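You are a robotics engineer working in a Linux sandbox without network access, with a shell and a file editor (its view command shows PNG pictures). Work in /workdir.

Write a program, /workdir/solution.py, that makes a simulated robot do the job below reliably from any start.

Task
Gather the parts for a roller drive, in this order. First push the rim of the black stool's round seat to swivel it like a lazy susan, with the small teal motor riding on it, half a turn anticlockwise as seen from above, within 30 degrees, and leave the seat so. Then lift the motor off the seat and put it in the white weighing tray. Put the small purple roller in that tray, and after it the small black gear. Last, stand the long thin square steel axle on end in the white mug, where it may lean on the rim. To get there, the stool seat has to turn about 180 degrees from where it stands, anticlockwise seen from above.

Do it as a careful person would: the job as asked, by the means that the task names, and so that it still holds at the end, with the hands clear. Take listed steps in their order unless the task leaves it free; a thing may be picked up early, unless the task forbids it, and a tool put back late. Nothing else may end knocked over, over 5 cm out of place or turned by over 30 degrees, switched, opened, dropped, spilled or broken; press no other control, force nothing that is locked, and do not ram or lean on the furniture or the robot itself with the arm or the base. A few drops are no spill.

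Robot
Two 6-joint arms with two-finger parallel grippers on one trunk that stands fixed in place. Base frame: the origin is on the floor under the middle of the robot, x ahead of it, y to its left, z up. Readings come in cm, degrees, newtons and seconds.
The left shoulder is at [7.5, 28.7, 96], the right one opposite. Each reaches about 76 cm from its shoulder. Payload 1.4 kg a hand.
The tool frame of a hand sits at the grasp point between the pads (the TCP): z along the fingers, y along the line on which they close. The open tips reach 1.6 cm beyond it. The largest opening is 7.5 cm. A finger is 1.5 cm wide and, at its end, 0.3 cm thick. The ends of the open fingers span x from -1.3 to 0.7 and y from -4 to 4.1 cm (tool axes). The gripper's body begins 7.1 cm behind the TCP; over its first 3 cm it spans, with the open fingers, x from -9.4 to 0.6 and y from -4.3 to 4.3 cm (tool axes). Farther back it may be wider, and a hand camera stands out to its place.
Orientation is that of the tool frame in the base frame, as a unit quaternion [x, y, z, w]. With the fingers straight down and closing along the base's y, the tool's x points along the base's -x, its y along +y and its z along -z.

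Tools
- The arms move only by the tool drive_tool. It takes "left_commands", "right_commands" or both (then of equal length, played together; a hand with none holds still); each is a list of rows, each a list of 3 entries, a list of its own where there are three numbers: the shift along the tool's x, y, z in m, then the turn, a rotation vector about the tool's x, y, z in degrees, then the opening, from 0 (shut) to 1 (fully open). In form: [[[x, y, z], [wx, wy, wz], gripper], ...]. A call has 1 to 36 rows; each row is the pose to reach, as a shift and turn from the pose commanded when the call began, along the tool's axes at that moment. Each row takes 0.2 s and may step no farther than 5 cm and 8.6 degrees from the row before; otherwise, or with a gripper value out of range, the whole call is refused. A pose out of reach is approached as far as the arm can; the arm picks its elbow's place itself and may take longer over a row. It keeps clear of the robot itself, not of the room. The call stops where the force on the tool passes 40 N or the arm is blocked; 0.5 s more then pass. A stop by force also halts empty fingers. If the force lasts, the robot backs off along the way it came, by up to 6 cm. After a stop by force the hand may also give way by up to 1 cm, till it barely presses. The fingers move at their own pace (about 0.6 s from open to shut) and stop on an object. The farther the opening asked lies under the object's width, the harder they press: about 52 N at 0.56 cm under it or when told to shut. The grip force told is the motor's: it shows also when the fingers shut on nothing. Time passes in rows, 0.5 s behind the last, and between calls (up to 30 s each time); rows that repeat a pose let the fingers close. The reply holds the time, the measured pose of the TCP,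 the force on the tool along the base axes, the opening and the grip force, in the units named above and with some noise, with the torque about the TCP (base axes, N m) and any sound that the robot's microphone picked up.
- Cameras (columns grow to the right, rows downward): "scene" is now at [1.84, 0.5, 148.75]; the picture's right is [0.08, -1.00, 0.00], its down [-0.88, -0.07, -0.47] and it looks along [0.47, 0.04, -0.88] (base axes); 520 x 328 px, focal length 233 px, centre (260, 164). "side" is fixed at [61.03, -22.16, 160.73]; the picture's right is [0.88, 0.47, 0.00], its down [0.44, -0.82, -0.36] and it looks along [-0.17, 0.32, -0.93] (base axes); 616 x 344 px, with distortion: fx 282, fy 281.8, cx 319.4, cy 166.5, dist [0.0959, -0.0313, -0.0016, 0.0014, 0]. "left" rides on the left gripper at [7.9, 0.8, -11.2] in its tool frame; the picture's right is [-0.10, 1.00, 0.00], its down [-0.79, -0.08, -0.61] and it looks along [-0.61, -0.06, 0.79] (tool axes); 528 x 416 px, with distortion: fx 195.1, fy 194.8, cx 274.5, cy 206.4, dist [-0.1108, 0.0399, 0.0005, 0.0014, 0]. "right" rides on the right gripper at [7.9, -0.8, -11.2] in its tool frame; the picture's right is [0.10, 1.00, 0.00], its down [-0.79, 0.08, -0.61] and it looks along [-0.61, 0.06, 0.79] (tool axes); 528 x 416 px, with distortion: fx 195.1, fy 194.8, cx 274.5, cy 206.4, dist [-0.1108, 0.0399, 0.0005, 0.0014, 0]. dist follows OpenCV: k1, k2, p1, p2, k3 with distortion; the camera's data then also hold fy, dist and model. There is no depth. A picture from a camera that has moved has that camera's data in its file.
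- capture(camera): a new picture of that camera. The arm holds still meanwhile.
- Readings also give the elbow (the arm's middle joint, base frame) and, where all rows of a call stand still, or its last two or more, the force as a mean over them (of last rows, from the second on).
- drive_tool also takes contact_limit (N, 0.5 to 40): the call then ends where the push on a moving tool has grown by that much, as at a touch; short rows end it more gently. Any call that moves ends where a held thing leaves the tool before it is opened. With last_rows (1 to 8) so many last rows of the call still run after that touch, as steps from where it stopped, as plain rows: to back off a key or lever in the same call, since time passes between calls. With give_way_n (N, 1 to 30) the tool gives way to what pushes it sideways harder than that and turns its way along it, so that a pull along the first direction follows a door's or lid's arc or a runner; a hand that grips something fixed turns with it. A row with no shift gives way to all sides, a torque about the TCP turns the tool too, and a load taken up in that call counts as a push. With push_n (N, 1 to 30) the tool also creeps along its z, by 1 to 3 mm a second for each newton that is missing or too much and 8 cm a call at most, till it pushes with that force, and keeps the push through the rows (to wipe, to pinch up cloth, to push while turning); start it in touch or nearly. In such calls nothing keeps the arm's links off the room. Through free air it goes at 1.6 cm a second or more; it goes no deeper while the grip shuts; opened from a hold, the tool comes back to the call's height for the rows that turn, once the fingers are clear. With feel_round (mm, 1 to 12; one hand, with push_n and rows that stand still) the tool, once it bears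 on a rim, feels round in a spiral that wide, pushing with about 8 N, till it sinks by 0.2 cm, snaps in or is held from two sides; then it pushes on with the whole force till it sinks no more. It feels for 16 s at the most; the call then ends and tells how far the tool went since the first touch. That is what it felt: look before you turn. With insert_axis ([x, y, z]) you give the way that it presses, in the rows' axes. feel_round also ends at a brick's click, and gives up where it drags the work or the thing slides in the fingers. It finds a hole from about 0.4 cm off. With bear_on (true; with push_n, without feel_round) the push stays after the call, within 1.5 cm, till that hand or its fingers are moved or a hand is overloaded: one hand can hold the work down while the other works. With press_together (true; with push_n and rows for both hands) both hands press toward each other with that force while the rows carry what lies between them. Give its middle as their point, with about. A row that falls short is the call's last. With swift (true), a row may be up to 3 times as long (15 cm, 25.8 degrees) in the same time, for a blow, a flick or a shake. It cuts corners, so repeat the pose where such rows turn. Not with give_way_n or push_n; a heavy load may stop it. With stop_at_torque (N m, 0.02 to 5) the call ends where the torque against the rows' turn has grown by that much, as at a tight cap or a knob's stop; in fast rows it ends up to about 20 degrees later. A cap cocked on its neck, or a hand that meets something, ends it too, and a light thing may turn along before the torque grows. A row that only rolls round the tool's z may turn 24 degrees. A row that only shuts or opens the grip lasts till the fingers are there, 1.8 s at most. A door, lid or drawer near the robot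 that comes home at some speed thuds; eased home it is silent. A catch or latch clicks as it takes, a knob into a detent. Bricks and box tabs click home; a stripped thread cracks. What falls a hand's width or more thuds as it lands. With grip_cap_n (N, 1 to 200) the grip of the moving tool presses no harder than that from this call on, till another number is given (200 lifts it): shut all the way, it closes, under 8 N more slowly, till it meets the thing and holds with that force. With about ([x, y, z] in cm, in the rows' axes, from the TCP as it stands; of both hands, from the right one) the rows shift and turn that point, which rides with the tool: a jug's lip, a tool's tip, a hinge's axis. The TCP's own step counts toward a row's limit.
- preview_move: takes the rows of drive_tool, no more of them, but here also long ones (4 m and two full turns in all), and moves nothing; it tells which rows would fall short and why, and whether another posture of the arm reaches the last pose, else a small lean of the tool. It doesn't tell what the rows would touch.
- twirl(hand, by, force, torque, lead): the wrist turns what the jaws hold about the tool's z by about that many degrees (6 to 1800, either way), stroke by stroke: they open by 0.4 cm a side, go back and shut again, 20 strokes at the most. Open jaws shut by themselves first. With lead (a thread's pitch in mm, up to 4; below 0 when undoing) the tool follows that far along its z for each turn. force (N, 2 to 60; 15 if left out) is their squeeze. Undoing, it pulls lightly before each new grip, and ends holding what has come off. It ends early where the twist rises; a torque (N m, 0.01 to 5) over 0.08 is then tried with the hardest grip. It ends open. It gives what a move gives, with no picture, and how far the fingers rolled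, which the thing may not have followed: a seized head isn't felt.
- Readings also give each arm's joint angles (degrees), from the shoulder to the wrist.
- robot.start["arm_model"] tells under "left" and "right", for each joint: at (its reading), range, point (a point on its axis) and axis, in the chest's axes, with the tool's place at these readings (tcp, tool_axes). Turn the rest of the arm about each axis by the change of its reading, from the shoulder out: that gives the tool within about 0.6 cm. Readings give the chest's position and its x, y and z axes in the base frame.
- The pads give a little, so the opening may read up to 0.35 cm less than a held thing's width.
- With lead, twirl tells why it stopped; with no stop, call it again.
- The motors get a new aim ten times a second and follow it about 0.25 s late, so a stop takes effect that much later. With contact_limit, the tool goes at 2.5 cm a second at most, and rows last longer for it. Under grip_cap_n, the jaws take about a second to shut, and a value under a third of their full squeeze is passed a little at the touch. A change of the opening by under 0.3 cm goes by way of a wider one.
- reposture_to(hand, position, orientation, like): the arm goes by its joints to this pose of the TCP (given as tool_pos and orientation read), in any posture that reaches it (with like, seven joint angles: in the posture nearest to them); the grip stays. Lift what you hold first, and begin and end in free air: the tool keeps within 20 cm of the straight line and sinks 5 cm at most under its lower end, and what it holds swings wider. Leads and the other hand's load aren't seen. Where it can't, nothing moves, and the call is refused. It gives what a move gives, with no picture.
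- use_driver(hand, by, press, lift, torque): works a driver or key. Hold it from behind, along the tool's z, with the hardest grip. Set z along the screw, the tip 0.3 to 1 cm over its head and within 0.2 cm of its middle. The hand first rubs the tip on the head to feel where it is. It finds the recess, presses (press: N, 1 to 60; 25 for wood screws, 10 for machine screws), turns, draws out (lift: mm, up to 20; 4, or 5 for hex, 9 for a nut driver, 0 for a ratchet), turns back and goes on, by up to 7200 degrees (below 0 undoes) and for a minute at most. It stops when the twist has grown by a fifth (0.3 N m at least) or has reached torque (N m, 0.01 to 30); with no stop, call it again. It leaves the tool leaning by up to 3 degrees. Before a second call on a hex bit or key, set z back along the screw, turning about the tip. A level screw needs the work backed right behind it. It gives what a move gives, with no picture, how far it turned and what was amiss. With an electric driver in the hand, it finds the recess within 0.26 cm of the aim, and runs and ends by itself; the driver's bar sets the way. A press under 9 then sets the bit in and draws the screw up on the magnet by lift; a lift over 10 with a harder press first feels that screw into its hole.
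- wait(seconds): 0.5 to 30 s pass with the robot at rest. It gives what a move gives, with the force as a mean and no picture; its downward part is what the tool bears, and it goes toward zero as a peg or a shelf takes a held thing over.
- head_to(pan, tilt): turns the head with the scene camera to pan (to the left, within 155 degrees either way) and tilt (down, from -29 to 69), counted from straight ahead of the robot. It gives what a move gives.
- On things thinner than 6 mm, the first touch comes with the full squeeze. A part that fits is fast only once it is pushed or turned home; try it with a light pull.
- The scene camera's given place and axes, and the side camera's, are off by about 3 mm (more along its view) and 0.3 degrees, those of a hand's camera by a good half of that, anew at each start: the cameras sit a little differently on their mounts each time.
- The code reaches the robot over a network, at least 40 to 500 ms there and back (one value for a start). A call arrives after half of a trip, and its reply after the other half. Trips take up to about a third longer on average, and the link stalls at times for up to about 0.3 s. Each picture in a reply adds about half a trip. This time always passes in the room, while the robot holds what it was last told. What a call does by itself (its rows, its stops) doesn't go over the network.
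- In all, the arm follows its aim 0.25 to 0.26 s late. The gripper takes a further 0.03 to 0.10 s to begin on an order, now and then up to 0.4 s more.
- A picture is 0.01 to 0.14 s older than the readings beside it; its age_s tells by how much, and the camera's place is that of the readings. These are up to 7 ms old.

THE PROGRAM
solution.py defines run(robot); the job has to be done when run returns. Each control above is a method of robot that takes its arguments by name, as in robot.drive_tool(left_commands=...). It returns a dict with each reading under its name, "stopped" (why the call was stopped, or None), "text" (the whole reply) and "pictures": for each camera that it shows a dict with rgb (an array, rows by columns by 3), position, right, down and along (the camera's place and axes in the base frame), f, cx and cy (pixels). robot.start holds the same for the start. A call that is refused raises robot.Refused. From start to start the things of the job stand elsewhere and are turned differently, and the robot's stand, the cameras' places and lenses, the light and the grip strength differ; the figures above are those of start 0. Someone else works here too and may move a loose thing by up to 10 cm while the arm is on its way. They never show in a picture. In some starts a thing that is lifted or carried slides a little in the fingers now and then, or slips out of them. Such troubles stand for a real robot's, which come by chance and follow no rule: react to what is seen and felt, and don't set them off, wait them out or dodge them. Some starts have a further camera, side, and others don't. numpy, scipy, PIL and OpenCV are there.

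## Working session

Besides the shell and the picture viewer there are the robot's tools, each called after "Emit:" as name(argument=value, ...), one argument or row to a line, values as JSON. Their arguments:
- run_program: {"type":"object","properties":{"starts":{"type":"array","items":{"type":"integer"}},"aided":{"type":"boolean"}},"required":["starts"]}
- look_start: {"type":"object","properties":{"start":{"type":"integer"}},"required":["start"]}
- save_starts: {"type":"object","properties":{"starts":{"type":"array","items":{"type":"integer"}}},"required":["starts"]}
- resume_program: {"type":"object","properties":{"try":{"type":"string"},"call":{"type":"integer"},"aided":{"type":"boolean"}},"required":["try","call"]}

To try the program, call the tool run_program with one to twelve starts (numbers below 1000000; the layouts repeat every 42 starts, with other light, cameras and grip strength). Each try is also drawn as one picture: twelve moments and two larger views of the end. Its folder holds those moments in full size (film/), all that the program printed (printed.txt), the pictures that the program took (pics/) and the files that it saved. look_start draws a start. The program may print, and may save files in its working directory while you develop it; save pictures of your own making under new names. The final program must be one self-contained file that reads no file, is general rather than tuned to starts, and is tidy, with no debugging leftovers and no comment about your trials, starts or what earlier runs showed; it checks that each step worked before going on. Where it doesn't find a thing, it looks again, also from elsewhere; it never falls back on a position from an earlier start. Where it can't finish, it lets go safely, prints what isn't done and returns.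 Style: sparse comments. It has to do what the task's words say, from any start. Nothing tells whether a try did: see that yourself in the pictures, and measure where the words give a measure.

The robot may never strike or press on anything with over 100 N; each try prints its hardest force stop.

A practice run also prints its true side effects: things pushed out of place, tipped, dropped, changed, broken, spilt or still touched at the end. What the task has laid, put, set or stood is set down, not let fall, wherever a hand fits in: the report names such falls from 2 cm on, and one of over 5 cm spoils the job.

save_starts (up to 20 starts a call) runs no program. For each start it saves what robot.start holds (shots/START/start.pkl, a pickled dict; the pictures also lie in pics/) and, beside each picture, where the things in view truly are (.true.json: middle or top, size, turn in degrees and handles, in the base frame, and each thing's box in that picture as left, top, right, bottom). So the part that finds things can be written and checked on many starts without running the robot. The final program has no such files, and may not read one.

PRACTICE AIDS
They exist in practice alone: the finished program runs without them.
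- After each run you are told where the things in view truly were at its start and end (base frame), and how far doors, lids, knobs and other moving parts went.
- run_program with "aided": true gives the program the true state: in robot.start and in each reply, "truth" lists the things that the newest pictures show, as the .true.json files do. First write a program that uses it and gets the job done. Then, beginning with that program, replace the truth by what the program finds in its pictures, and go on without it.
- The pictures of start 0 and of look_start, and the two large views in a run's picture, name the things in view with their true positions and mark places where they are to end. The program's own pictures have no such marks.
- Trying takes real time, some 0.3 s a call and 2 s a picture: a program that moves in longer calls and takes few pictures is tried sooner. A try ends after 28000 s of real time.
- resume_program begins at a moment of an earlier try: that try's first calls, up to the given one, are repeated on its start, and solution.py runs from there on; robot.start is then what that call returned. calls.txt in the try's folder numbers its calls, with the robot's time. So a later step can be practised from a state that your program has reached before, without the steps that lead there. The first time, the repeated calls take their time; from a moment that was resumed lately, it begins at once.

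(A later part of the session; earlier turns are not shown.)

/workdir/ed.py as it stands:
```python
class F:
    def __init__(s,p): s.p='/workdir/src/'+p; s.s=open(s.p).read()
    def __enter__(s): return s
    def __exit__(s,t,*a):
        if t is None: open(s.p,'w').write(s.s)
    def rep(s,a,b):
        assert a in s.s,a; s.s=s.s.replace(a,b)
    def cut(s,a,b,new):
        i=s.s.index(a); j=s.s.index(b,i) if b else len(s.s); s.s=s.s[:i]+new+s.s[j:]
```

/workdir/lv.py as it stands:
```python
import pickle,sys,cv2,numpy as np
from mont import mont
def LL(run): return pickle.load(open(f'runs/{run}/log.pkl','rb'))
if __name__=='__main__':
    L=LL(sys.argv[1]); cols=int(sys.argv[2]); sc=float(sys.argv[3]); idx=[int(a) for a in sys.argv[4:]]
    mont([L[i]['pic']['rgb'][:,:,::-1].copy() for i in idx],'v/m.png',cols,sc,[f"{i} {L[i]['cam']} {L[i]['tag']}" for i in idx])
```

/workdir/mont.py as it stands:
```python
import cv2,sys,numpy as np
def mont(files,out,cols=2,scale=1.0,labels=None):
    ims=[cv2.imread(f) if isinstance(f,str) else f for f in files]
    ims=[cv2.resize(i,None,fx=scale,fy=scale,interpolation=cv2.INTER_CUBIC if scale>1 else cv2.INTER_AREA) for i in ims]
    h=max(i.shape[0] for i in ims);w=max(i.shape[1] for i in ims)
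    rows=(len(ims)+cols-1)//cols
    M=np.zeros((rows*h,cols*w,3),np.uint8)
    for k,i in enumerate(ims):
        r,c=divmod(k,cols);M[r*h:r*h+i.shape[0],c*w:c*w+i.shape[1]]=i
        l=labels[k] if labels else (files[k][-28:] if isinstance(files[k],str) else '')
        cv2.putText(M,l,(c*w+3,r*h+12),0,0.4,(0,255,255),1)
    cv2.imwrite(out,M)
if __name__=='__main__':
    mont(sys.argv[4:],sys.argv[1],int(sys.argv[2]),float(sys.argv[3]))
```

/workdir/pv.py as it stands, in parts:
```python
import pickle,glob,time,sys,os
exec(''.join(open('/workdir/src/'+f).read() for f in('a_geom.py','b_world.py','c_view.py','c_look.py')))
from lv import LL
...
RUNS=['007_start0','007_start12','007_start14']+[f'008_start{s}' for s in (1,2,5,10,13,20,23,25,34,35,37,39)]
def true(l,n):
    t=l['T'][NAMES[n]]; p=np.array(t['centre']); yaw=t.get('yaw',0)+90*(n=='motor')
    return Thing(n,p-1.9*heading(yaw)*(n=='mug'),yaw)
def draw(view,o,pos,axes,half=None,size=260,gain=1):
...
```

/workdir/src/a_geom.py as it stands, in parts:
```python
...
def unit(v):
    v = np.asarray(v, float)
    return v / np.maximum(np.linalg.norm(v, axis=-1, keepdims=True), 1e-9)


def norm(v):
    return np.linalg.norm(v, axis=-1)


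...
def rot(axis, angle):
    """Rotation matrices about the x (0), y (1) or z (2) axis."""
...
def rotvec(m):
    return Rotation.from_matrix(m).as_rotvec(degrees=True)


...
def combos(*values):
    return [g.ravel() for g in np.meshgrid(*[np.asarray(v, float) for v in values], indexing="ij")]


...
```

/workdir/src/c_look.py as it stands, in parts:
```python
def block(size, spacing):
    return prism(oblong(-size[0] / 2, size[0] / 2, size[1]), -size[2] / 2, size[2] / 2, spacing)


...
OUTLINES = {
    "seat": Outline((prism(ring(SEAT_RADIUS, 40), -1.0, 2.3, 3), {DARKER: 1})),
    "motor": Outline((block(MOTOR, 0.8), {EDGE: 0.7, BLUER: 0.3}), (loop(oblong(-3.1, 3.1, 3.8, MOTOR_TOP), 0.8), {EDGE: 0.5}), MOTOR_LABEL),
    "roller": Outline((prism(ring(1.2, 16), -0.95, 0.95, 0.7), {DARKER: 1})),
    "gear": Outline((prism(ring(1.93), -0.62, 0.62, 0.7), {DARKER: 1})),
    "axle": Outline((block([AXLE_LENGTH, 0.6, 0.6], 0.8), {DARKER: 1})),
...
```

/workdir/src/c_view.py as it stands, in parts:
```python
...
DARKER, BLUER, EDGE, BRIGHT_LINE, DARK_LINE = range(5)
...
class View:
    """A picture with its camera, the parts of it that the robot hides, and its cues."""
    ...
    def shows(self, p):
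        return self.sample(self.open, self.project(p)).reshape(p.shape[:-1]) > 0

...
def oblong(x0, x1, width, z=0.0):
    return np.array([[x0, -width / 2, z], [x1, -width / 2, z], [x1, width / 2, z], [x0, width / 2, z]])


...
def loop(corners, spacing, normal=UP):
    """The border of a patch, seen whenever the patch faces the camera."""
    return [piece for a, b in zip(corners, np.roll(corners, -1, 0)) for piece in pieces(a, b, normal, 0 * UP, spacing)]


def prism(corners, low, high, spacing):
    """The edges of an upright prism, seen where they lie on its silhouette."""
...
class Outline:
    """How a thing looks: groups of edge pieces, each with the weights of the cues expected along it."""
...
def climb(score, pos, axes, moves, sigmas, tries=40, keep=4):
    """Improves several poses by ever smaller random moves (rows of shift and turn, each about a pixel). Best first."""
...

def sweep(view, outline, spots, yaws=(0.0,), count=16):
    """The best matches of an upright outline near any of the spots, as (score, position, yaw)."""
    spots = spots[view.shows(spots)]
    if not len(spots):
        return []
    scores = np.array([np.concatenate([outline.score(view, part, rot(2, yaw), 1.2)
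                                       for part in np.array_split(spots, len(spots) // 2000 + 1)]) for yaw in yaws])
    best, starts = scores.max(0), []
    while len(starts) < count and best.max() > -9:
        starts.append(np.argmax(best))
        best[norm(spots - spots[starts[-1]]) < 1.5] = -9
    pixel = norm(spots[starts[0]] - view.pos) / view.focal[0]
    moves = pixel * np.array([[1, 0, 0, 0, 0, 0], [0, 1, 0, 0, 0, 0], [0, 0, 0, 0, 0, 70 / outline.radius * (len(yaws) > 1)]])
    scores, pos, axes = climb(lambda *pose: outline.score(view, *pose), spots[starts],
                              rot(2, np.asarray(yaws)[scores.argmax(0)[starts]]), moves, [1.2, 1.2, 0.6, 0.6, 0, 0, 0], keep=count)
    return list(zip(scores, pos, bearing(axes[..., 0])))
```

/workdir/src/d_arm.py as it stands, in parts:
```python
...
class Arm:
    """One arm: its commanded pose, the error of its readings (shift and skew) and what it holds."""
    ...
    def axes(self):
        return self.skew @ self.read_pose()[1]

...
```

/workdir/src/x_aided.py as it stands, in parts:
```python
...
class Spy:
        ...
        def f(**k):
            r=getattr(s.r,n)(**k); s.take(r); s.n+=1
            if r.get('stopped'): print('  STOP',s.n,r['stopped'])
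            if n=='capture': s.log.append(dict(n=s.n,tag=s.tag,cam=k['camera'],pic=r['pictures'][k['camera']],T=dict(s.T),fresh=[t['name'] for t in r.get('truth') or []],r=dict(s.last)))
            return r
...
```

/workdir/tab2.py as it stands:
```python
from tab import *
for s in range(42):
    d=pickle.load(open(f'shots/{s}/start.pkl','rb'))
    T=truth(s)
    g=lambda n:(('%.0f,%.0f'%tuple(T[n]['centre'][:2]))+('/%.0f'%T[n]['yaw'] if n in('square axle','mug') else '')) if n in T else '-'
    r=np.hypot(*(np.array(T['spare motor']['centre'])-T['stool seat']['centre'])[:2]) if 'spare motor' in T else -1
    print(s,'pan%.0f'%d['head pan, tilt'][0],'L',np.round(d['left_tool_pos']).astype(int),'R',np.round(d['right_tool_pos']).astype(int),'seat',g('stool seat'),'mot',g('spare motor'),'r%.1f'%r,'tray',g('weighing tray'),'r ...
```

```bash
cd /workdir && python3 -c "
from pv import *
mont([LL(r)[0]['pic']['rgb'][:,:,::-1].copy() for r in RUNS[:4]],'v/m.png',2,1.8,RUNS[:4])
L=LL('008_start2')
print([(i,l['cam'],l['tag']) for i,l in enumerate(L)])
for k,v in L[0]['T'].items(): print(k,{a:b for a,b in v.items() if a!='name'})
"; python3 tab2.py | head -50
```

```text
[(0, 'scene', 'survey'), (1, 'scene', 'find motor'), (2, 'scene', 'find motor'), (3, 'scene', 'find motor'), (4, 'scene', 'find motor'), (5, 'scene', 'find motor'), (6, 'left', 'close motor'), (7, 'left', 'gripped motor'), (8, 'left', 'lifted motor'), (9, 'left', 'close tray'), (10, 'left', 'down motor'), (11, 'left', 'released motor'), (12, 'scene', 'find motor'), (13, 'scene', 'find roller'), (14, 'left', 'close roller'), (15, 'left', 'gripped roller'), (16, 'left', 'lifted roller'), (17, 'left', 'close tray'), (18, 'left', 'down roller'), (19, 'left', 'released roller'), (20, 'scene', 'find roller'), (21,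 'scene', 'find gear'), (22, 'left', 'close gear'), (23, 'left', 'gripped gear'), (24, 'left', 'lifted gear'), (25, 'left', 'close tray'), (26, 'left', 'down gear'), (27, 'left', 'released gear'), (28, 'scene', 'find gear'), (29, 'left', 'into tray'), (30, 'right', 'into tray'), (31, 'scene', 'find axle'), (32, 'right', 'close axle'), (33, 'right', 'gripped axle'), (34, 'right', 'lifted axle'), (35, 'left', 'offer'), (36, 'left', 'around axle'), (37, 'left', 'both hold'), (38, 'left', 'taken'), (39, 'right', 'close mug'), (40, 'scene', 'snap'), (41, 'right', 'snap'), (42, 'scene', 'foot'), (43, 'right', 'foot'), (44, 'scene', 'foot'), (45, 'right', 'foot'), (46, 'scene', 'foot'), (47, 'right', 'foot'), (48, 'left', 'standing'), (49, 'left', 'left standing'), (50, 'right', 'snap'), (51, 'right', 'snap'), (52, 'scene', 'snap')]
stool seat {'centre': [50.0, 5.0, 46.3], 'moves': 'turns', 'axis': [0.0, 0.0, 1.0], 'pivot': [50.0, 5.0, 0.0], 'now': 0.0, 'shut_open': [0.0, 360.0]}
spare motor {'centre': [59.4, -2.6, 51.1], 'size': [3.9, 6.2, 3.3], 'yaw': 179.0, 'tilt': 0, 'foot_top_z': [49.5, 52.8]}
weighing tray {'centre': [71.4, 9.2, 76.2], 'size': [12.5, 9.5, 4.5], 'yaw': -94.0, 'tilt': 0, 'foot_top_z': [74.0, 78.5]}
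roller {'centre': [61.0, -5.8, 75.0], 'size': [2.5, 2.5, 2.0], 'yaw': -8.0, 'tilt': 0, 'foot_top_z': [74.0, 76.0]}
small spur gear {'centre': [55.9, 22.4, 74.6], 'size': [4.0, 3.9, 1.3], 'yaw': -81.0, 'tilt': 0, 'foot_top_z': [74.0, 75.3]}
square axle {'centre': [72.1, -15.0, 74.3], 'size': [20.1, 0.6, 0.6], 'yaw': 0.0, 'tilt': 0, 'foot_top_z': [74.0, 74.6]}
mug {'centre': [77.3, 21.4, 78.7], 'size': [11.6, 7.8, 9.5], 'yaw': 0.0, 'tilt': 0, 'foot_top_z': [74.0, 83.5], 'handles': [[82.7, 21.4, 79.5]]}
lid {'centre': [62.0, 40.0, 95.0], 'size': [3.2, 3.2, 1.3], 'yaw': -90.0, 'tilt': 0, 'foot_top_z': [94.3, 95.6]}
0 pan4 L [ 26  10 103] R [ 26  -9 103] seat 45,0 mot 43,-8 r7.7 tray 70,7 rol 55,-8 gear 52,10 ax 67,-20/0 mug 55,23/123 lid 57,35 4
1 pan-3 L [ 25  11 103] R [ 40 -30  88] seat 45,5 mot 45,-6 r11.2 tray 78,14 rol 52,10 gear 58,14 ax 67,-15/0 mug 61,23/173 lid 57,40 4
2 pan22 L [ 30  15 103] R [ 26  -9 103] seat 50,5 mot 59,-3 r12.1 tray 71,9 rol 61,-6 gear 56,22 ax 72,-15/0 mug 77,21/0 lid 62,40 4
3 pan2 L [ 30  15 103] R [ 30 -15 103] seat 45,0 mot 48,-2 r3.9 tray 75,5 rol 54,-8 gear 52,0 ax 67,-20/0 mug 62,16/179 lid 57,35 4
4 pan-6 L [ 29  16 103] R [ 25 -12 103] seat 50,0 mot 47,6 r7.1 tray 72,3 rol 61,-12 gear 56,20 ax 72,-20/0 mug 70,17/166 lid 62,35 4
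5 pan-7 L [ 30  15 103] R [ 26  -7 103] seat 50,5 mot 57,6 r7.2 tray 79,19 rol 64,8 gear 56,11 ax 72,-15/0 mug 62,21/177 lid 62,40 4
6 pan-19 L [ 25  11 103] R [ 26  -8 103] seat 45,0 mot 49,6 r6.9 tray 76,7 rol 52,-2 gear 65,10 ax 67,-20/0 mug 56,19/-169 lid 57,35 4
7 pan12 L [ 29  15 103] R [ 29 -15 103] seat 45,0 mot 48,1 r2.6 tray 66,8 rol 54,-10 gear 55,8 ax 67,-20/0 mug 54,23/-68 lid 57,35 4
8 pan19 L [ 26   8 103] R [ 25 -12 103] seat 45,0 mot 54,4 r10.3 tray 68,3 rol 54,-12 gear 57,2 ax 67,-20/0 mug 56,18/65 lid 57,35 4
9 pan24 L [ 30  16 103] R [ 40 -30  88] seat 45,5 mot 52,13 r10.6 tray 67,11 rol 63,-4 gear 52,8 ax 67,-15/0 mug 67,25/0 lid 57,40 4
10 pan2 L [ 30  15 103] R [ 26  -8 103] seat 45,5 mot 56,8 r11.3 tray 67,7 rol 52,-11 gear 51,16 ax 67,-15/0 mug 69,22/15 lid 57,40 4
11 pan-7 L [ 25  10 103] R [ 26  -8 103] seat 45,0 mot 48,-1 r3.5 tray 64,6 rol 56,-6 gear 53,14 ax 67,-20/0 mug 67,18/6 lid 57,35 4
12 pan-16 L [ 25  11 103] R [ 29 -16 103] seat 50,-5 mot 53,2 r8.2 tray 78,8 rol 59,-14 gear 60,-7 ax 72,-25/0 mug 60,16/-24 lid 62,30 4
13 pan15 L [ 29  16 103] R [ 40 -30  88] seat 45,5 mot 45,2 r2.9 tray 77,7 rol 55,14 gear 53,24 ax 67,-15/0 mug 80,28/91 lid 57,40 4
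14 pan-49 L [ 32  30 102] R [ 24 -31 103] seat 39,-32 mot 43,-36 r6.1 tray 69,-50 rol 52,-41 gear 65,-36 ax 40,-62/-45 mug 62,-26/-138 lid - 4
15 pan7 L [ 25  10 103] R [ 26  -9 103] seat 45,0 mot 49,-2 r4.3 tray 73,3 rol 62,6 gear 53,10 ax 67,-20/0 mug 73,17/19 lid 57,35 4
16 pan-12 L [ 30  15 103] R [ 25 -11 103] seat 45,0 mot 43,-5 r5.3 tray 73,3 rol 57,1 gear 56,8 ax 67,-20/0 mug 70,15/0 lid 57,35 4
17 pan-6 L [ 26   9 103] R [ 26  -9 103] seat 45,0 mot 47,8 r8.5 tray 71,4 rol 59,-13 gear 56,-6 ax 67,-20/0 mug 55,22/118 lid 57,35 4
18 pan14 L [ 30  15 103] R [ 30 -16 103] seat 45,0 mot 47,5 r5.1 tray 74,5 rol 52,-7 gear 56,1 ax 67,-20/0 mug 67,18/5 lid 57,35 4
19 pan8 L [ 25  12 103] R [ 30 -15 102] seat 45,0 mot 48,-11 r10.9 tray 74,3 rol 55,-3 gear 58,6 ax 67,-20/0 mug 55,20/14 lid 57,35 4
20 pan-2 L [ 25  12 103] R [ 26  -9 103] seat 50,-5 mot 52,6 r11.1 tray 74,0 rol 65,-20 gear 58,12 ax 72,-25/0 mug 72,15/0 lid 62,30 4
21 pan22 L [ 25  10 103] R [ 26  -8 103] seat 45,0 mot 45,8 r8.2 tray 75,8 rol 59,-4 gear 65,3 ax 67,-20/0 mug 59,23/-90 lid 57,35 4
22 pan24 L [ 28  18 103] R [ 26  -9 103] seat 50,5 mot 56,3 r6.7 tray 78,9 rol 66,3 gear 58,10 ax 72,-15/0 mug 68,20/179 lid 62,40 4
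23 pan-20 L [ 26   9 103] R [ 30 -16 103] seat 50,-5 mot 54,-15 r10.9 tray 75,0 rol 57,-9 gear 58,14 ax 72,-25/0 mug 72,15/0 lid 62,30 4
24 pan8 L [ 25  10 103] R [ 25 -11 103] seat 45,5 mot 57,5 r11.7 tray 76,10 rol 60,-1 gear 65,6 ax 67,-15/0 mug 72,21/-170 lid - 4
25 pan-13 L [ 29  17 103] R [ 25 -11 103] seat 45,0 mot 43,8 r8.5 tray 68,2 rol 55,0 gear 52,13 ax 67,-20/0 mug 78,16/6 lid 57,35 4
26 pan-13 L [ 26  10 103] R [ 25 -11 103] seat 45,0 mot 48,-0 r3.4 tray 77,4 rol 62,-12 gear 52,7 ax 67,-20/0 mug 73,18/-165 lid 57,35 4
27 pan-8 L [ 26   9 103] R [ 25 -11 103] seat 50,0 mot 54,-0 r3.9 tray 76,6 rol 61,-0 gear 57,20 ax 72,-20/0 mug 62,11/175 lid 62,35 4
28 pan25 L [ 28  17 103] R [ 26 -10 103] seat 45,5 mot 48,16 r11.6 tray 70,8 rol 62,1 gear 54,15 ax 67,-15/0 mug 69,21/-90 lid 57,40 4
29 pan14 L [ 25  12 103] R [ 26  -9 103] seat 45,0 mot 55,1 r10.4 tray 72,6 rol 59,-2 gear 52,11 ax 67,-20/0 mug 67,20/0 lid 57,35 4
30 pan-6 L [ 25  10 103] R [ 26  -7 103] seat 45,0 mot 46,6 r6.3 tray 67,7 rol 56,3 gear 52,13 ax 67,-20/0 mug 67,20/0 lid 57,35 4
31 pan3 L [ 32  24 103] R [ 26  -8 103] seat 45,5 mot 49,6 r4.1 tray 71,12 rol 53,6 gear 57,23 ax 67,-15/0 mug 67,25/0 lid 57,40 4
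32 pan-7 L [ 29  17 103] R [ 26  -9 103] seat 45,5 mot 50,-4 r10.8 tray 72,8 rol 52,-8 gear 59,12 ax 67,-15/0 mug 62,22/-175 lid 57,40 4
33 pan14 L [ 25  10 103] R [ 25 -11 103] seat 45,0 mot 51,4 r6.8 tray 70,3 rol 59,-5 gear 53,14 ax 67,-20/0 mug 69,17/16 lid 57,35 4
34 pan-44 L [ 31  30 103] R [ 24 -31 103] seat 39,-32 mot 37,-34 r2.4 tray 71,-46 rol 48,-40 gear 52,-35 ax 40,-62/-45 mug 60,-28/145 lid - 4
35 pan-3 L [ 30  15 103] R [ 25 -11 103] seat 45,5 mot 45,4 r0.5 tray 80,15 rol 55,-11 gear 56,11 ax 67,-15/0 mug 62,21/146 lid 57,40 4
36 pan12 L [ 28  18 103] R [ 25 -10 103] seat 50,0 mot 47,2 r3.8 tray 78,8 rol 62,2 gear 62,12 ax 72,-20/0 mug 72,20/0 lid 62,35 4
37 pan12 L [ 30  15 103] R [ 40 -30  88] seat 50,5 mot 54,15 r10.7 tray 78,16 rol 57,2 gear 63,8 ax 72,-15/0 mug 61,22/-167 lid 62,40 4
38 pan8 L [ 26   9 103] R [ 25 -11 103] seat 50,-5 mot 57,-3 r7.2 tray 69,2 rol 56,1 gear 58,14 ax 72,-25/0 mug 72,15/0 lid 62,30 4
39 pan-27 L [ 30  30 102] R [ 24 -34 103] seat 46,-25 mot 55,-26 r8.8 tray 78,-35 rol 57,-37 gear 53,-27 ax 47,-54/-45 mug 68,-20/44 lid - 4
40 pan-4 L [ 26   9 103] R [ 26  -9 103] seat 45,0 mot 51,2 r6.7 tray 68,2 rol 55,-10 gear 51,13 ax 67,-20/0 mug 66,16/1 lid 57,35 4
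41 pan16 L [ 30  15 103] R [ 26  -9 103] seat 45,5 mot 50,-6 r11.8 tray 71,10 rol 52,-2 gear 52,17 ax 67,-15/0 mug 64,22/11 lid 57,40 4
```

View /workdir/v/m.png

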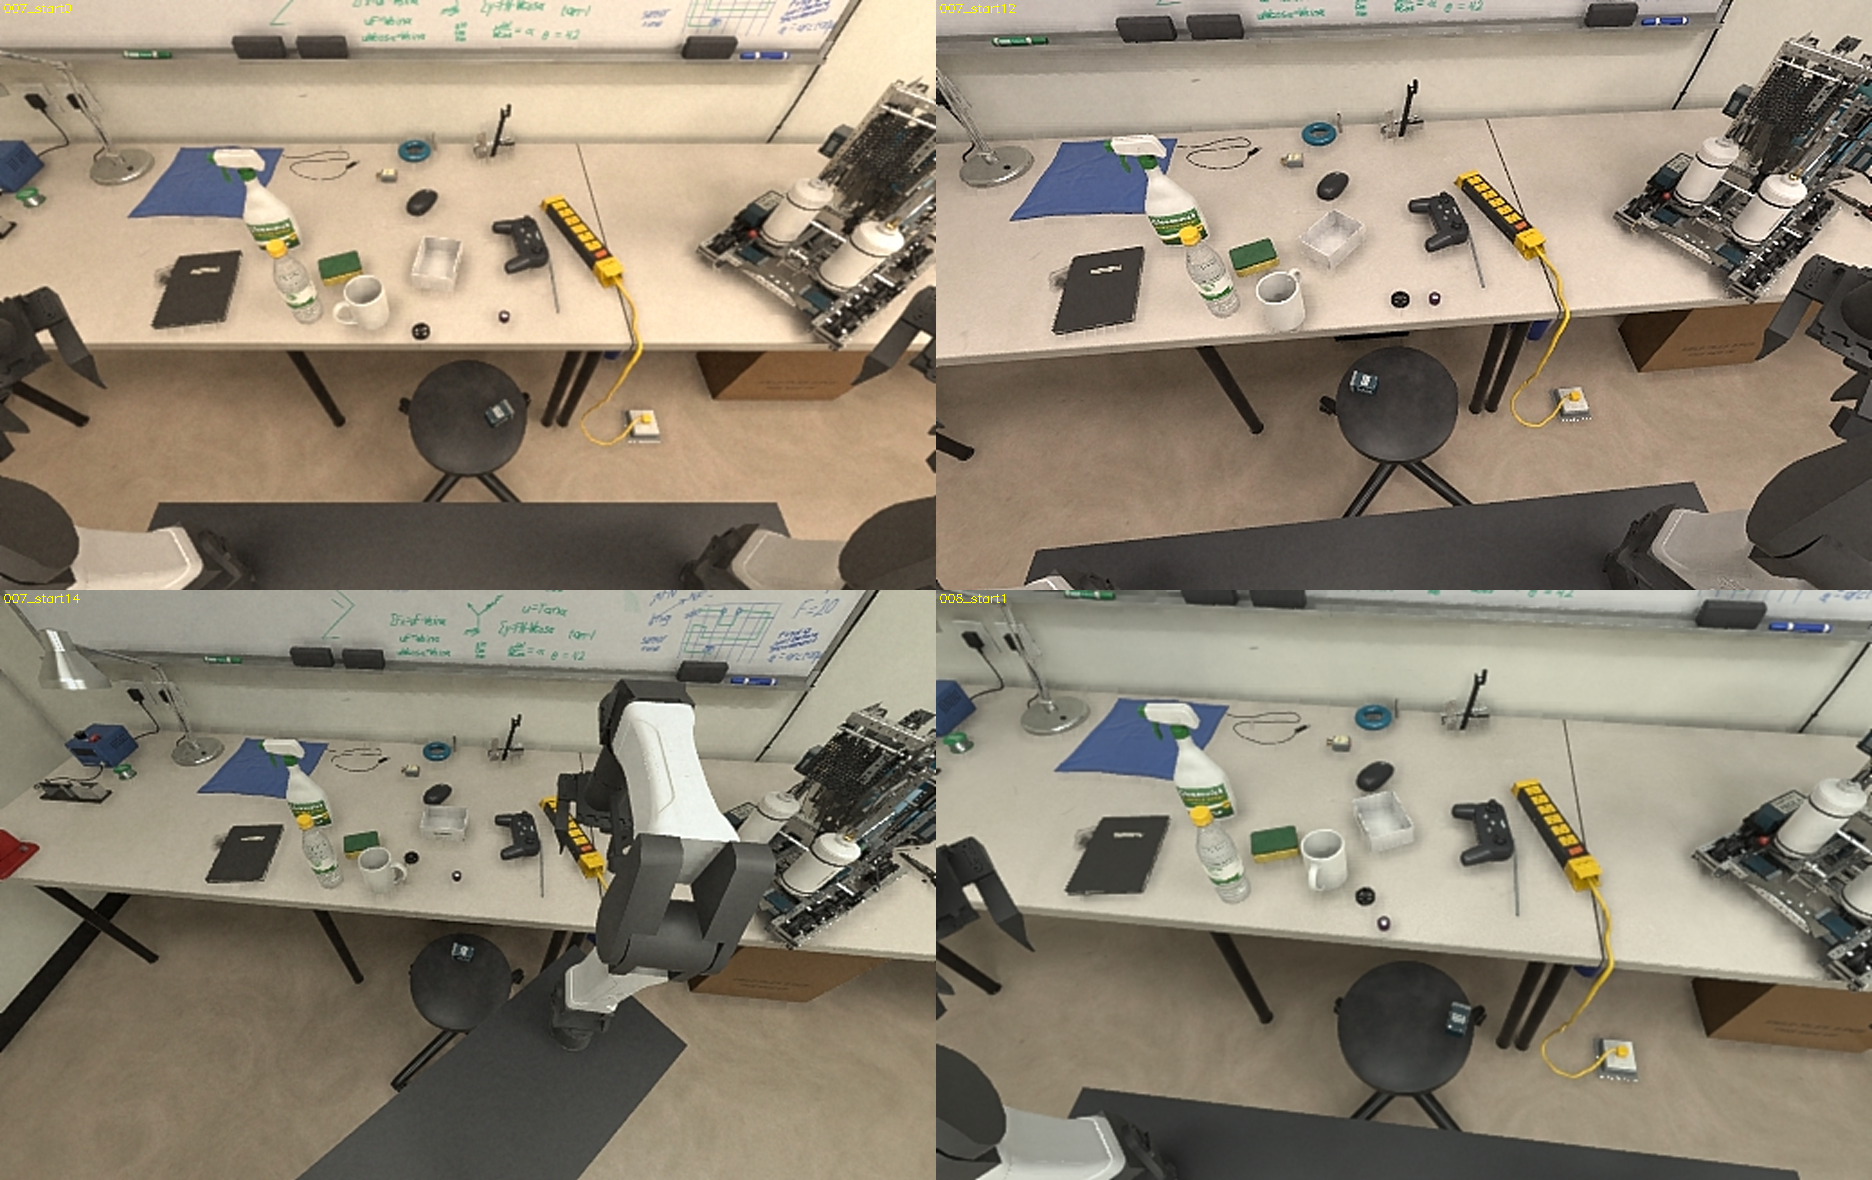

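```bash
cd /workdir && cat > t6.py <<'E'
from pv import *
n=sys.argv[1]; ims=[];lab=[]
for r in RUNS:
    for i,l in enumerate(LL(r)):
        if l['tag']=='close '+n:
            v=View(l['pic']); T=true(l,n)
            ims.append(draw(v,OUTLINES[n],T.pos,rot(2,T.yaw),size=300)); lab.append(f'{r} {i}')
mont(ims[:int(sys.argv[2])],'v/m.png',6,1,lab)
E
python3 t6.py motor 18
```

```text
(no output)
```

View /workdir/v/m.png

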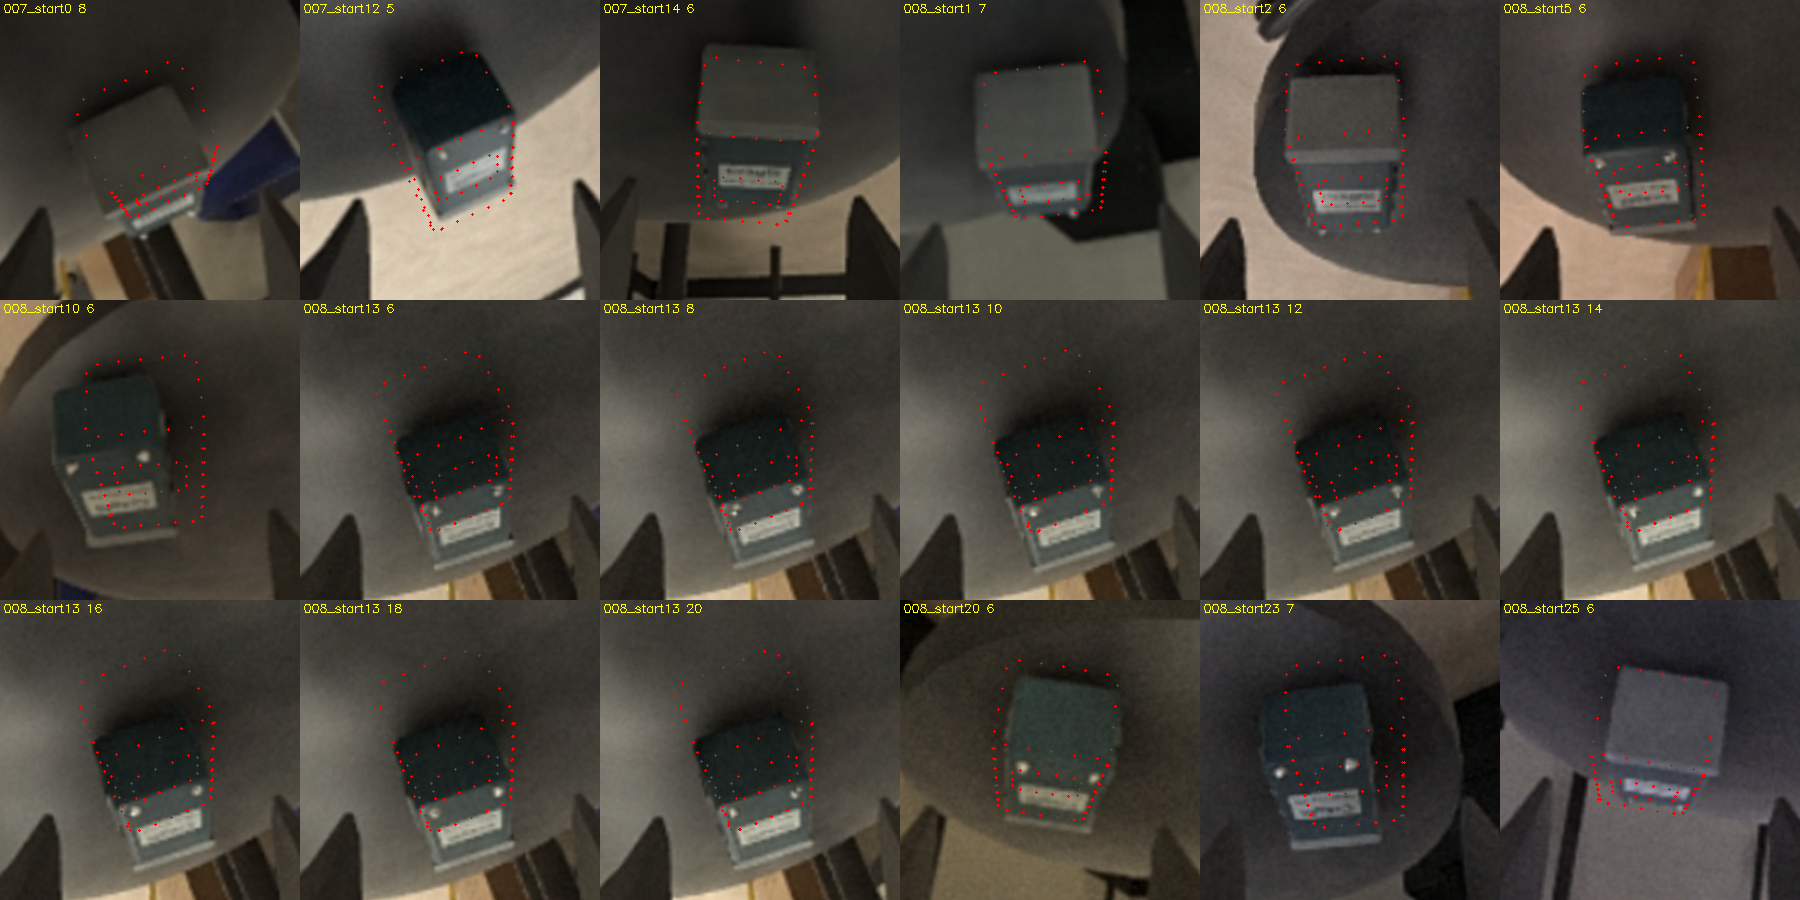

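```bash
cd /workdir && cat >> src/c_view.py <<'E'
def match_close(view, outline, pos, axes, tcp, free_yaw=0.0):
    """Score of a thing seen from a hand, and the shift and skew of the hand that explain where it shows."""
    def error(seen_pos, seen_axes):
        skew = axes @ np.swapaxes(seen_axes, -1, -2)
        return pos - tcp - (skew @ (seen_pos - tcp)[..., None])[..., 0], skew

    def score(seen_pos, seen_axes, sigma):
        shift, skew = error(seen_pos, seen_axes)
        doubt = norm(shift / [1.6, 1.6, 1.0]) ** 2 + norm(rotvec(skew) / [3, 3, 3 + free_yaw]) ** 2
        return outline.score(view, seen_pos, seen_axes, sigma) - doubt / 120

    far, sight = norm(pos - view.pos), unit(pos - view.pos)
    pixel = far / view.focal[0]
    across = unit(np.cross(view.axes[:, 1], sight))
    frame = np.array([across, np.cross(sight, across), sight])
    steps = np.arange(-3.6, 3.7, 3 * pixel)
    spots = pos + np.transpose(combos(steps, steps, [-1.5, 0, 1.5])) @ frame
    turned = rot(2, np.unique([-free_yaw, 0, free_yaw])) @ axes
    scores = np.array([score(spots, a, 2.4) for a in turned])
    starts = peaks(scores.max(0), spots, 7 * pixel, 12)
    moves = np.zeros((6, 6))
    moves[:3, :3] = frame * pixel * np.array([[1], [1], [far / outline.radius]])
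    moves[3:, 3:] = np.eye(3) * min(70 * pixel / outline.radius, 1.5)
    _, seen_pos, seen_axes = climb(score, spots[starts], turned[scores.argmax(0)[starts]], moves,
                                   [2.4] * 4 + [1.2] * 6 + [0.6] * 4 + [0] * 4, tries=60, keep=3)
    return (outline.score(view, seen_pos[:1], seen_axes[:1])[0], *error(seen_pos[0], seen_axes[0]))


E
python3 - <<'E'
from ed import F
with F('c_view.py') as f:
    f.rep('''    best, starts = scores.max(0), []
    while len(starts) < count and best.max() > -9:
        starts.append(np.argmax(best))
        best[norm(spots - spots[starts[-1]]) < 1.5] = -9
''','''    starts = peaks(scores.max(0), spots, 1.5, count)
''')
    f.rep('def sweep(','''def peaks(scores, spots, apart, count):
    found = []
    while len(found) < count and scores.max() > -np.inf:
        found.append(np.argmax(scores))
        scores = np.where(norm(spots - spots[found[-1]]) < apart, -np.inf, scores)
    return found


def sweep(''')
E
cat >> pv.py <<'E'
exec(open('/workdir/src/d_arm.py').read())
def armof(l,h): return Arm(None,h,l['r'])
def seen(T,axes,tcp,shift,skew): return tcp+skew.T@(T-tcp-shift),skew.T@axes
E
cat > t6.py <<'E'
from pv import *
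n=sys.argv[1]; ims=[];lab=[]; t=time.time()
for r in RUNS:
    k=0
    for i,l in enumerate(LL(r)):
        if l['tag']=='close '+n:
            k+=1
            if k>int(sys.argv[2]): continue
            v=View(l['pic']); T=true(l,n); a=armof(l,l['cam']); A=rot(2,T.yaw)
            s,shift,skew=match_close(v,OUTLINES[n],T.pos,A,a.pos,4*(n in('motor','tray','axle')))
            print(r,i,f'{s:.2f}',shift,rotvec(skew).round(1))
            ims.append(draw(v,OUTLINES[n],*seen(T.pos,A,a.pos,shift,skew),size=300)); lab.append(f'{r} {i} {s:.2f}')
print((time.time()-t)/len(ims))
mont(ims[:18],'v/m.png',6,1,lab)
E
OMP_NUM_THREADS=1 python3 t6.py motor 3
```

```text
007_start0 8 0.59 [ 0.41  0.22 -0.62] [ 2.3 -0.7  0.8]
007_start12 5 0.69 [0.02 1.28 0.71] [-0.6  0.5  0.6]
007_start14 6 0.68 [0.09 0.03 0.42] [ 1.2 -1.8 -2.7]
008_start1 7 0.68 [ 0.03  0.46 -0.09] [-1.7 -1.   1.2]
008_start2 6 0.65 [ 0.26  0.83 -0.17] [-1.7  2.4  2.5]
008_start5 6 0.67 [ 0.03  1.02 -0.09] [-0.7 -0.5  0.4]
008_start10 6 0.71 [-0.17  1.33 -0.31] [ 1.8 -0.1 -0.7]
008_start13 6 0.73 [ 0.37  2.18 -0.7 ] [ 1.4  5.5 -0.3]
008_start13 8 0.73 [ 0.45  2.17 -0.67] [ 1.5  6.  -1.2]
008_start13 10 0.72 [ 0.38  2.29 -0.68] [ 1.7  5.2 -0.1]
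008_start20 6 0.69 [-0.04 -0.6  -0.13] [-1.4  0.8  0.1]
008_start23 7 0.76 [-0.18  1.15 -0.43] [1.8 0.9 0.7]
008_start25 6 0.74 [ 0.07 -0.47  0.14] [ 1.3 -1.  -1.9]
008_start34 7 0.66 [ 0.15 -0.29  0.26] [-0.3  0.6 -0.2]
008_start35 6 0.70 [-0.01  0.39  0.42] [-0.3 -0.  -0.2]
008_start37 5 0.67 [-0.04  0.76  0.5 ] [-2.2  0.  -0.8]
008_start39 6 0.69 [-0.36 -0.5   0.98] [ 0.   0.3 -2.1]
0.32368800219367533
```

View /workdir/v/m.png

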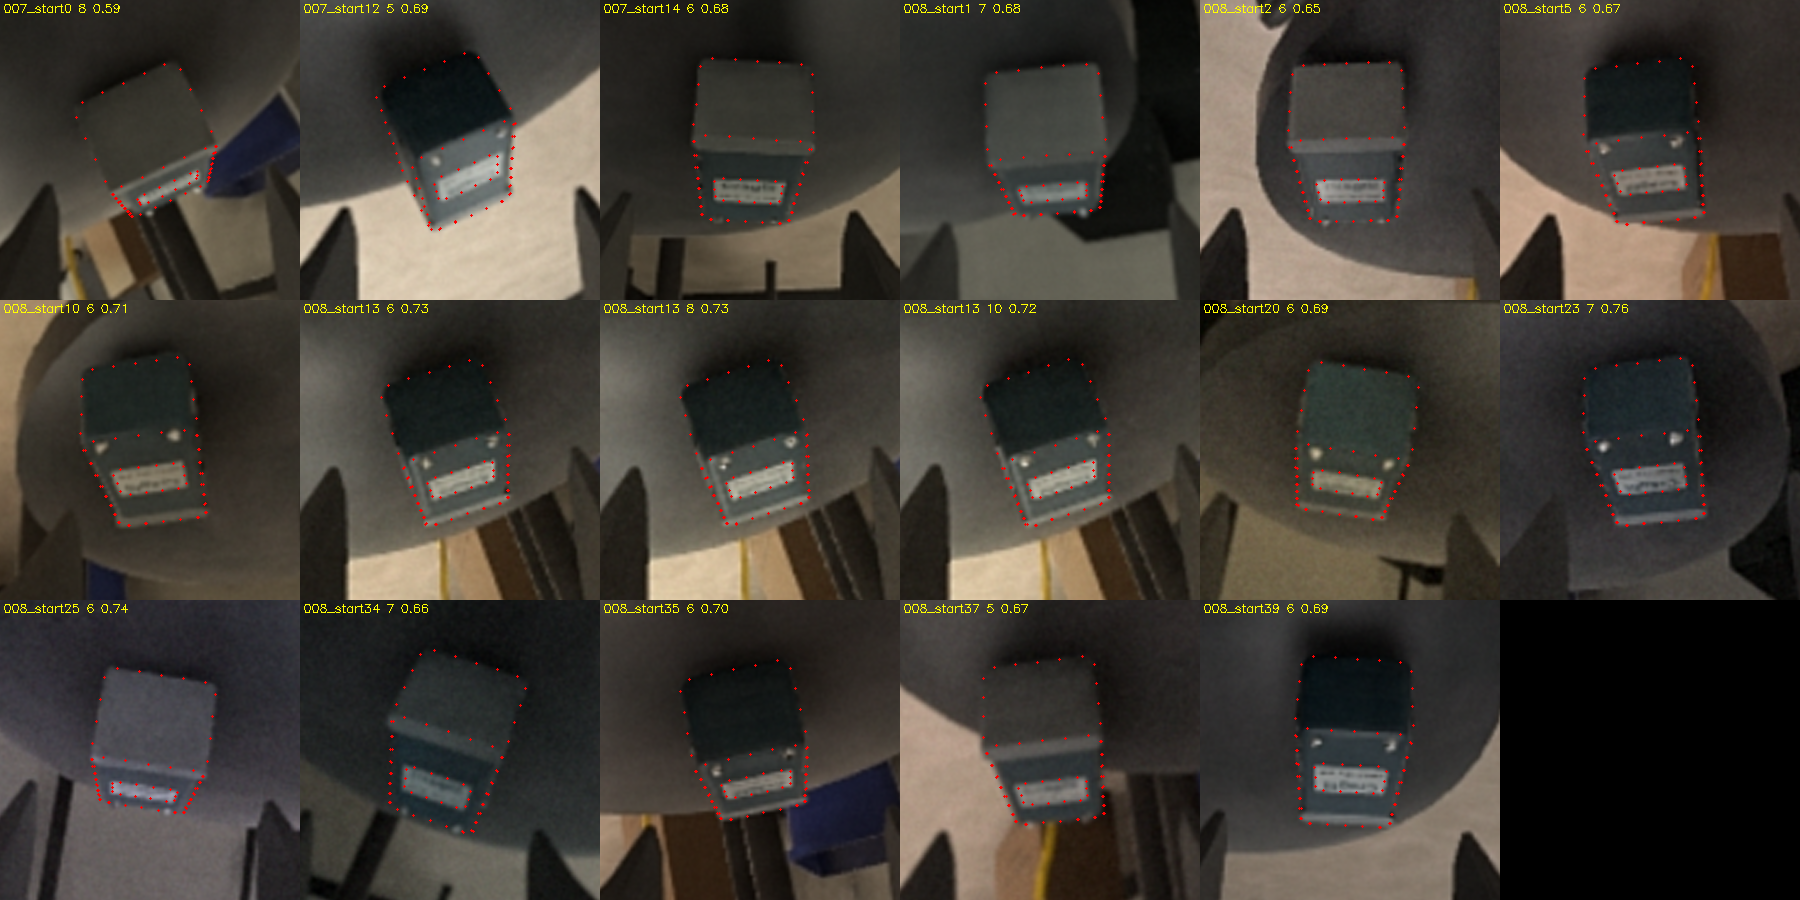

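```bash
cd /workdir && cat > t7.py <<'E'
from pv import *
def model(P):
    cx,cw,bw,top,bot,l0,l1,lw,ctop=P
    body=[e for e in prism(oblong(-3.1,cx,bw),bot,top,0.8) if e[0][0]<cx-.01]
    cap=prism(oblong(cx,3.1,cw),-1.65,ctop,0.8)
    cap=[e for e in cap if e[0][0]>cx+.01 or e[0][2]>1.4]
    return Outline((body+cap,{EDGE:1}),(loop(oblong(-3.1,cx,bw,top),.8)[-4:],{EDGE:.5}),(loop(oblong(cx,3.1,cw,ctop),.8),{EDGE:.5}),(loop(oblong(l0,l1,lw,top),.6),{DARKER:-1.5}))
P=np.array([2.3,3.85,3.6,1.55,-1.55,-1.3,.5,2.6,1.65])
D=[]
for r in RUNS:
    l=[l for l in LL(r) if l['tag']=='close motor'][0]; T=true(l,'motor'); D.append((View(l['pic']),T.pos,rot(2,T.yaw),armof(l,l['cam']).pos))
for it in range(6):
    o=model(P); Q=[];S=[]
    for v,p,A,tcp in D:
        s,sh,sk=match_close(v,o,p,A,tcp,4); Q.append(seen(p,A,tcp,sh,sk)); S.append([s,sh@unit(p-v.pos),*sh])
    def f(P):
        o=model(P); return -np.mean([o.score(d[0],q[0][None],q[1][None],0)[0] for d,q in zip(D,Q)])
    for k in range(len(P)):
        c=[P+np.eye(len(P))[k]*d for d in (-.12,-.06,-.03,0,.03,.06,.12)]; P=c[np.argmin([f(x) for x in c])]
    print(np.mean(S,0),np.std(S,0),P)
E
OMP_NUM_THREADS=1 python3 t7.py; OMP_NUM_THREADS=1 python3 t6.py tray 1
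```

```text
[ 0.75 -0.02  0.22  0.36 -0.31] [0.05 0.38 0.17 0.56 0.5 ] [ 2.3   3.85  3.57  1.58 -1.61 -1.3   0.53  2.66  1.65]
[ 0.76 -0.1   0.18  0.38 -0.25] [0.04 0.36 0.18 0.6  0.48] [ 2.3   3.88  3.57  1.58 -1.61 -1.3   0.53  2.69  1.65]
[ 0.77 -0.12  0.18  0.39 -0.24] [0.04 0.37 0.17 0.61 0.49] [ 2.3   3.88  3.57  1.58 -1.64 -1.3   0.53  2.69  1.65]
[ 0.77 -0.14  0.17  0.39 -0.23] [0.04 0.35 0.18 0.62 0.48] [ 2.3   3.88  3.57  1.58 -1.64 -1.27  0.53  2.69  1.65]
[ 0.77 -0.15  0.17  0.39 -0.21] [0.04 0.37 0.2  0.62 0.47] [ 2.3   3.88  3.57  1.58 -1.64 -1.27  0.56  2.69  1.65]
[ 0.77 -0.15  0.17  0.39 -0.21] [0.04 0.39 0.19 0.64 0.47] [ 2.3   3.88  3.57  1.58 -1.64 -1.24  0.56  2.69  1.65]
007_start0 11 0.63 [-0.13  0.26 -1.07] [ 3.3  2.5 -1.7]
007_start12 8 0.55 [-1.77  0.15  0.67] [-2.5 -0.5  1.2]
007_start14 9 0.64 [ 0.2  -0.07  0.08] [ 2.7 -0.9 -2.1]
008_start1 10 0.43 [-0.35  0.1  -0.44] [-1.2  1.4  0.2]
008_start2 9 0.42 [-0.35  0.04 -0.5 ] [0.2 2.2 2.6]
008_start5 9 0.30 [-0.26  0.55 -0.54] [ 0.8 -0.1 -0.1]
008_start10 9 0.61 [-0.65  0.74 -0.92] [ 2.1  2.5 -3.3]
008_start13 28 0.70 [-0.13  0.93 -1.88] [1.3 5.2 0.6]
008_start20 9 0.45 [-0.96 -0.88 -0.34] [ 0.5 -0.3  2.8]
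008_start23 10 0.46 [-0.06  0.86 -1.97] [-2.4 -2.4 -4. ]
008_start25 9 0.52 [-0.26 -0.32  0.2 ] [ 0.7  1.  -0.4]
008_start34 10 0.54 [ 0.05  0.13 -0.4 ] [-0.4  2.  -1.7]
008_start35 9 0.48 [-0.66 -0.21  0.3 ] [-0.1 -0.5  1.4]
008_start37 8 0.30 [-0.62 -0.17  0.24] [-0.7  0.4  1.7]
008_start39 9 0.53 [-0.43  0.17  0.55] [ 2.  -0.1 -1.4]
0.21499042510986327
```

View /workdir/v/m.png

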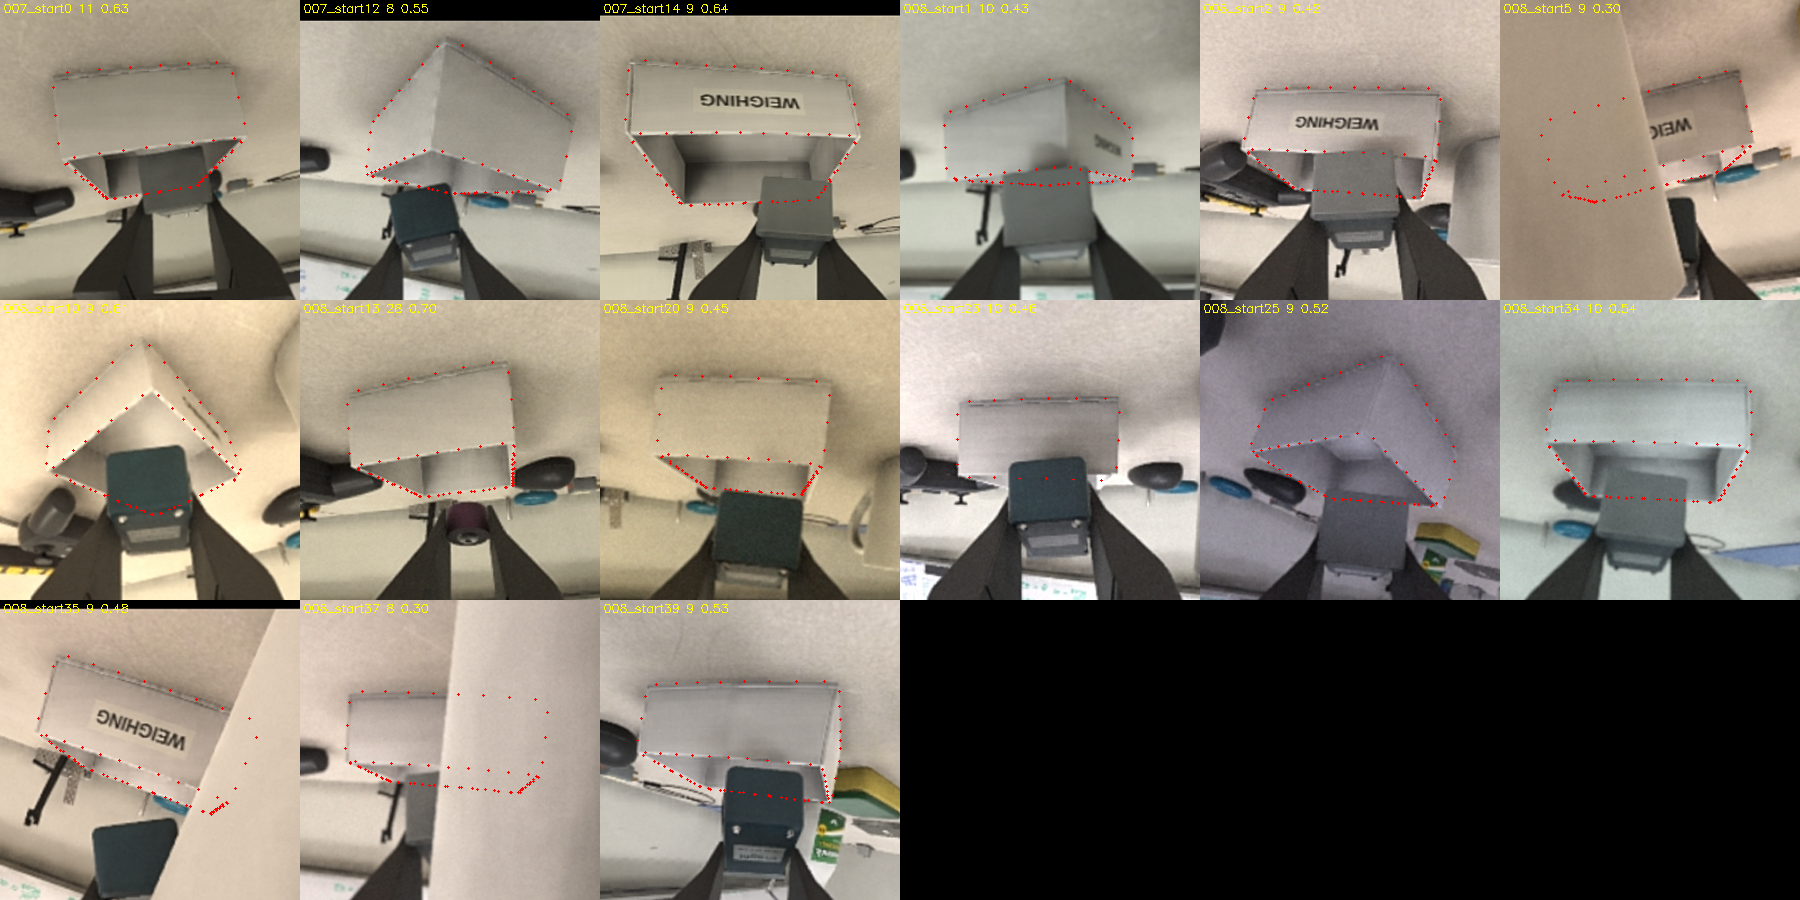

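```bash
cd /workdir && python3 - <<'E'
from pv import *
ims=[]
for r,i in (('007_start0',11),('007_start12',8),('007_start14',9),('008_start39',9),('008_start2',29),('008_start10',29)):
    l=LL(r)[i]; v=View(l['pic']); T=true(l,'tray'); o=Outline((block([.1,.1,.1],1),{}));print(l['tag'])
    im=draw(v,o,T.pos,rot(2,T.yaw),half=85,size=600).astype(float)
    ims.append(np.clip((im-im.mean())*1.8+140,0,255).astype('u1'))
mont(ims,'v/m.png',3)
E
```

```text
close tray
close tray
close tray
close tray
into tray
into tray
```

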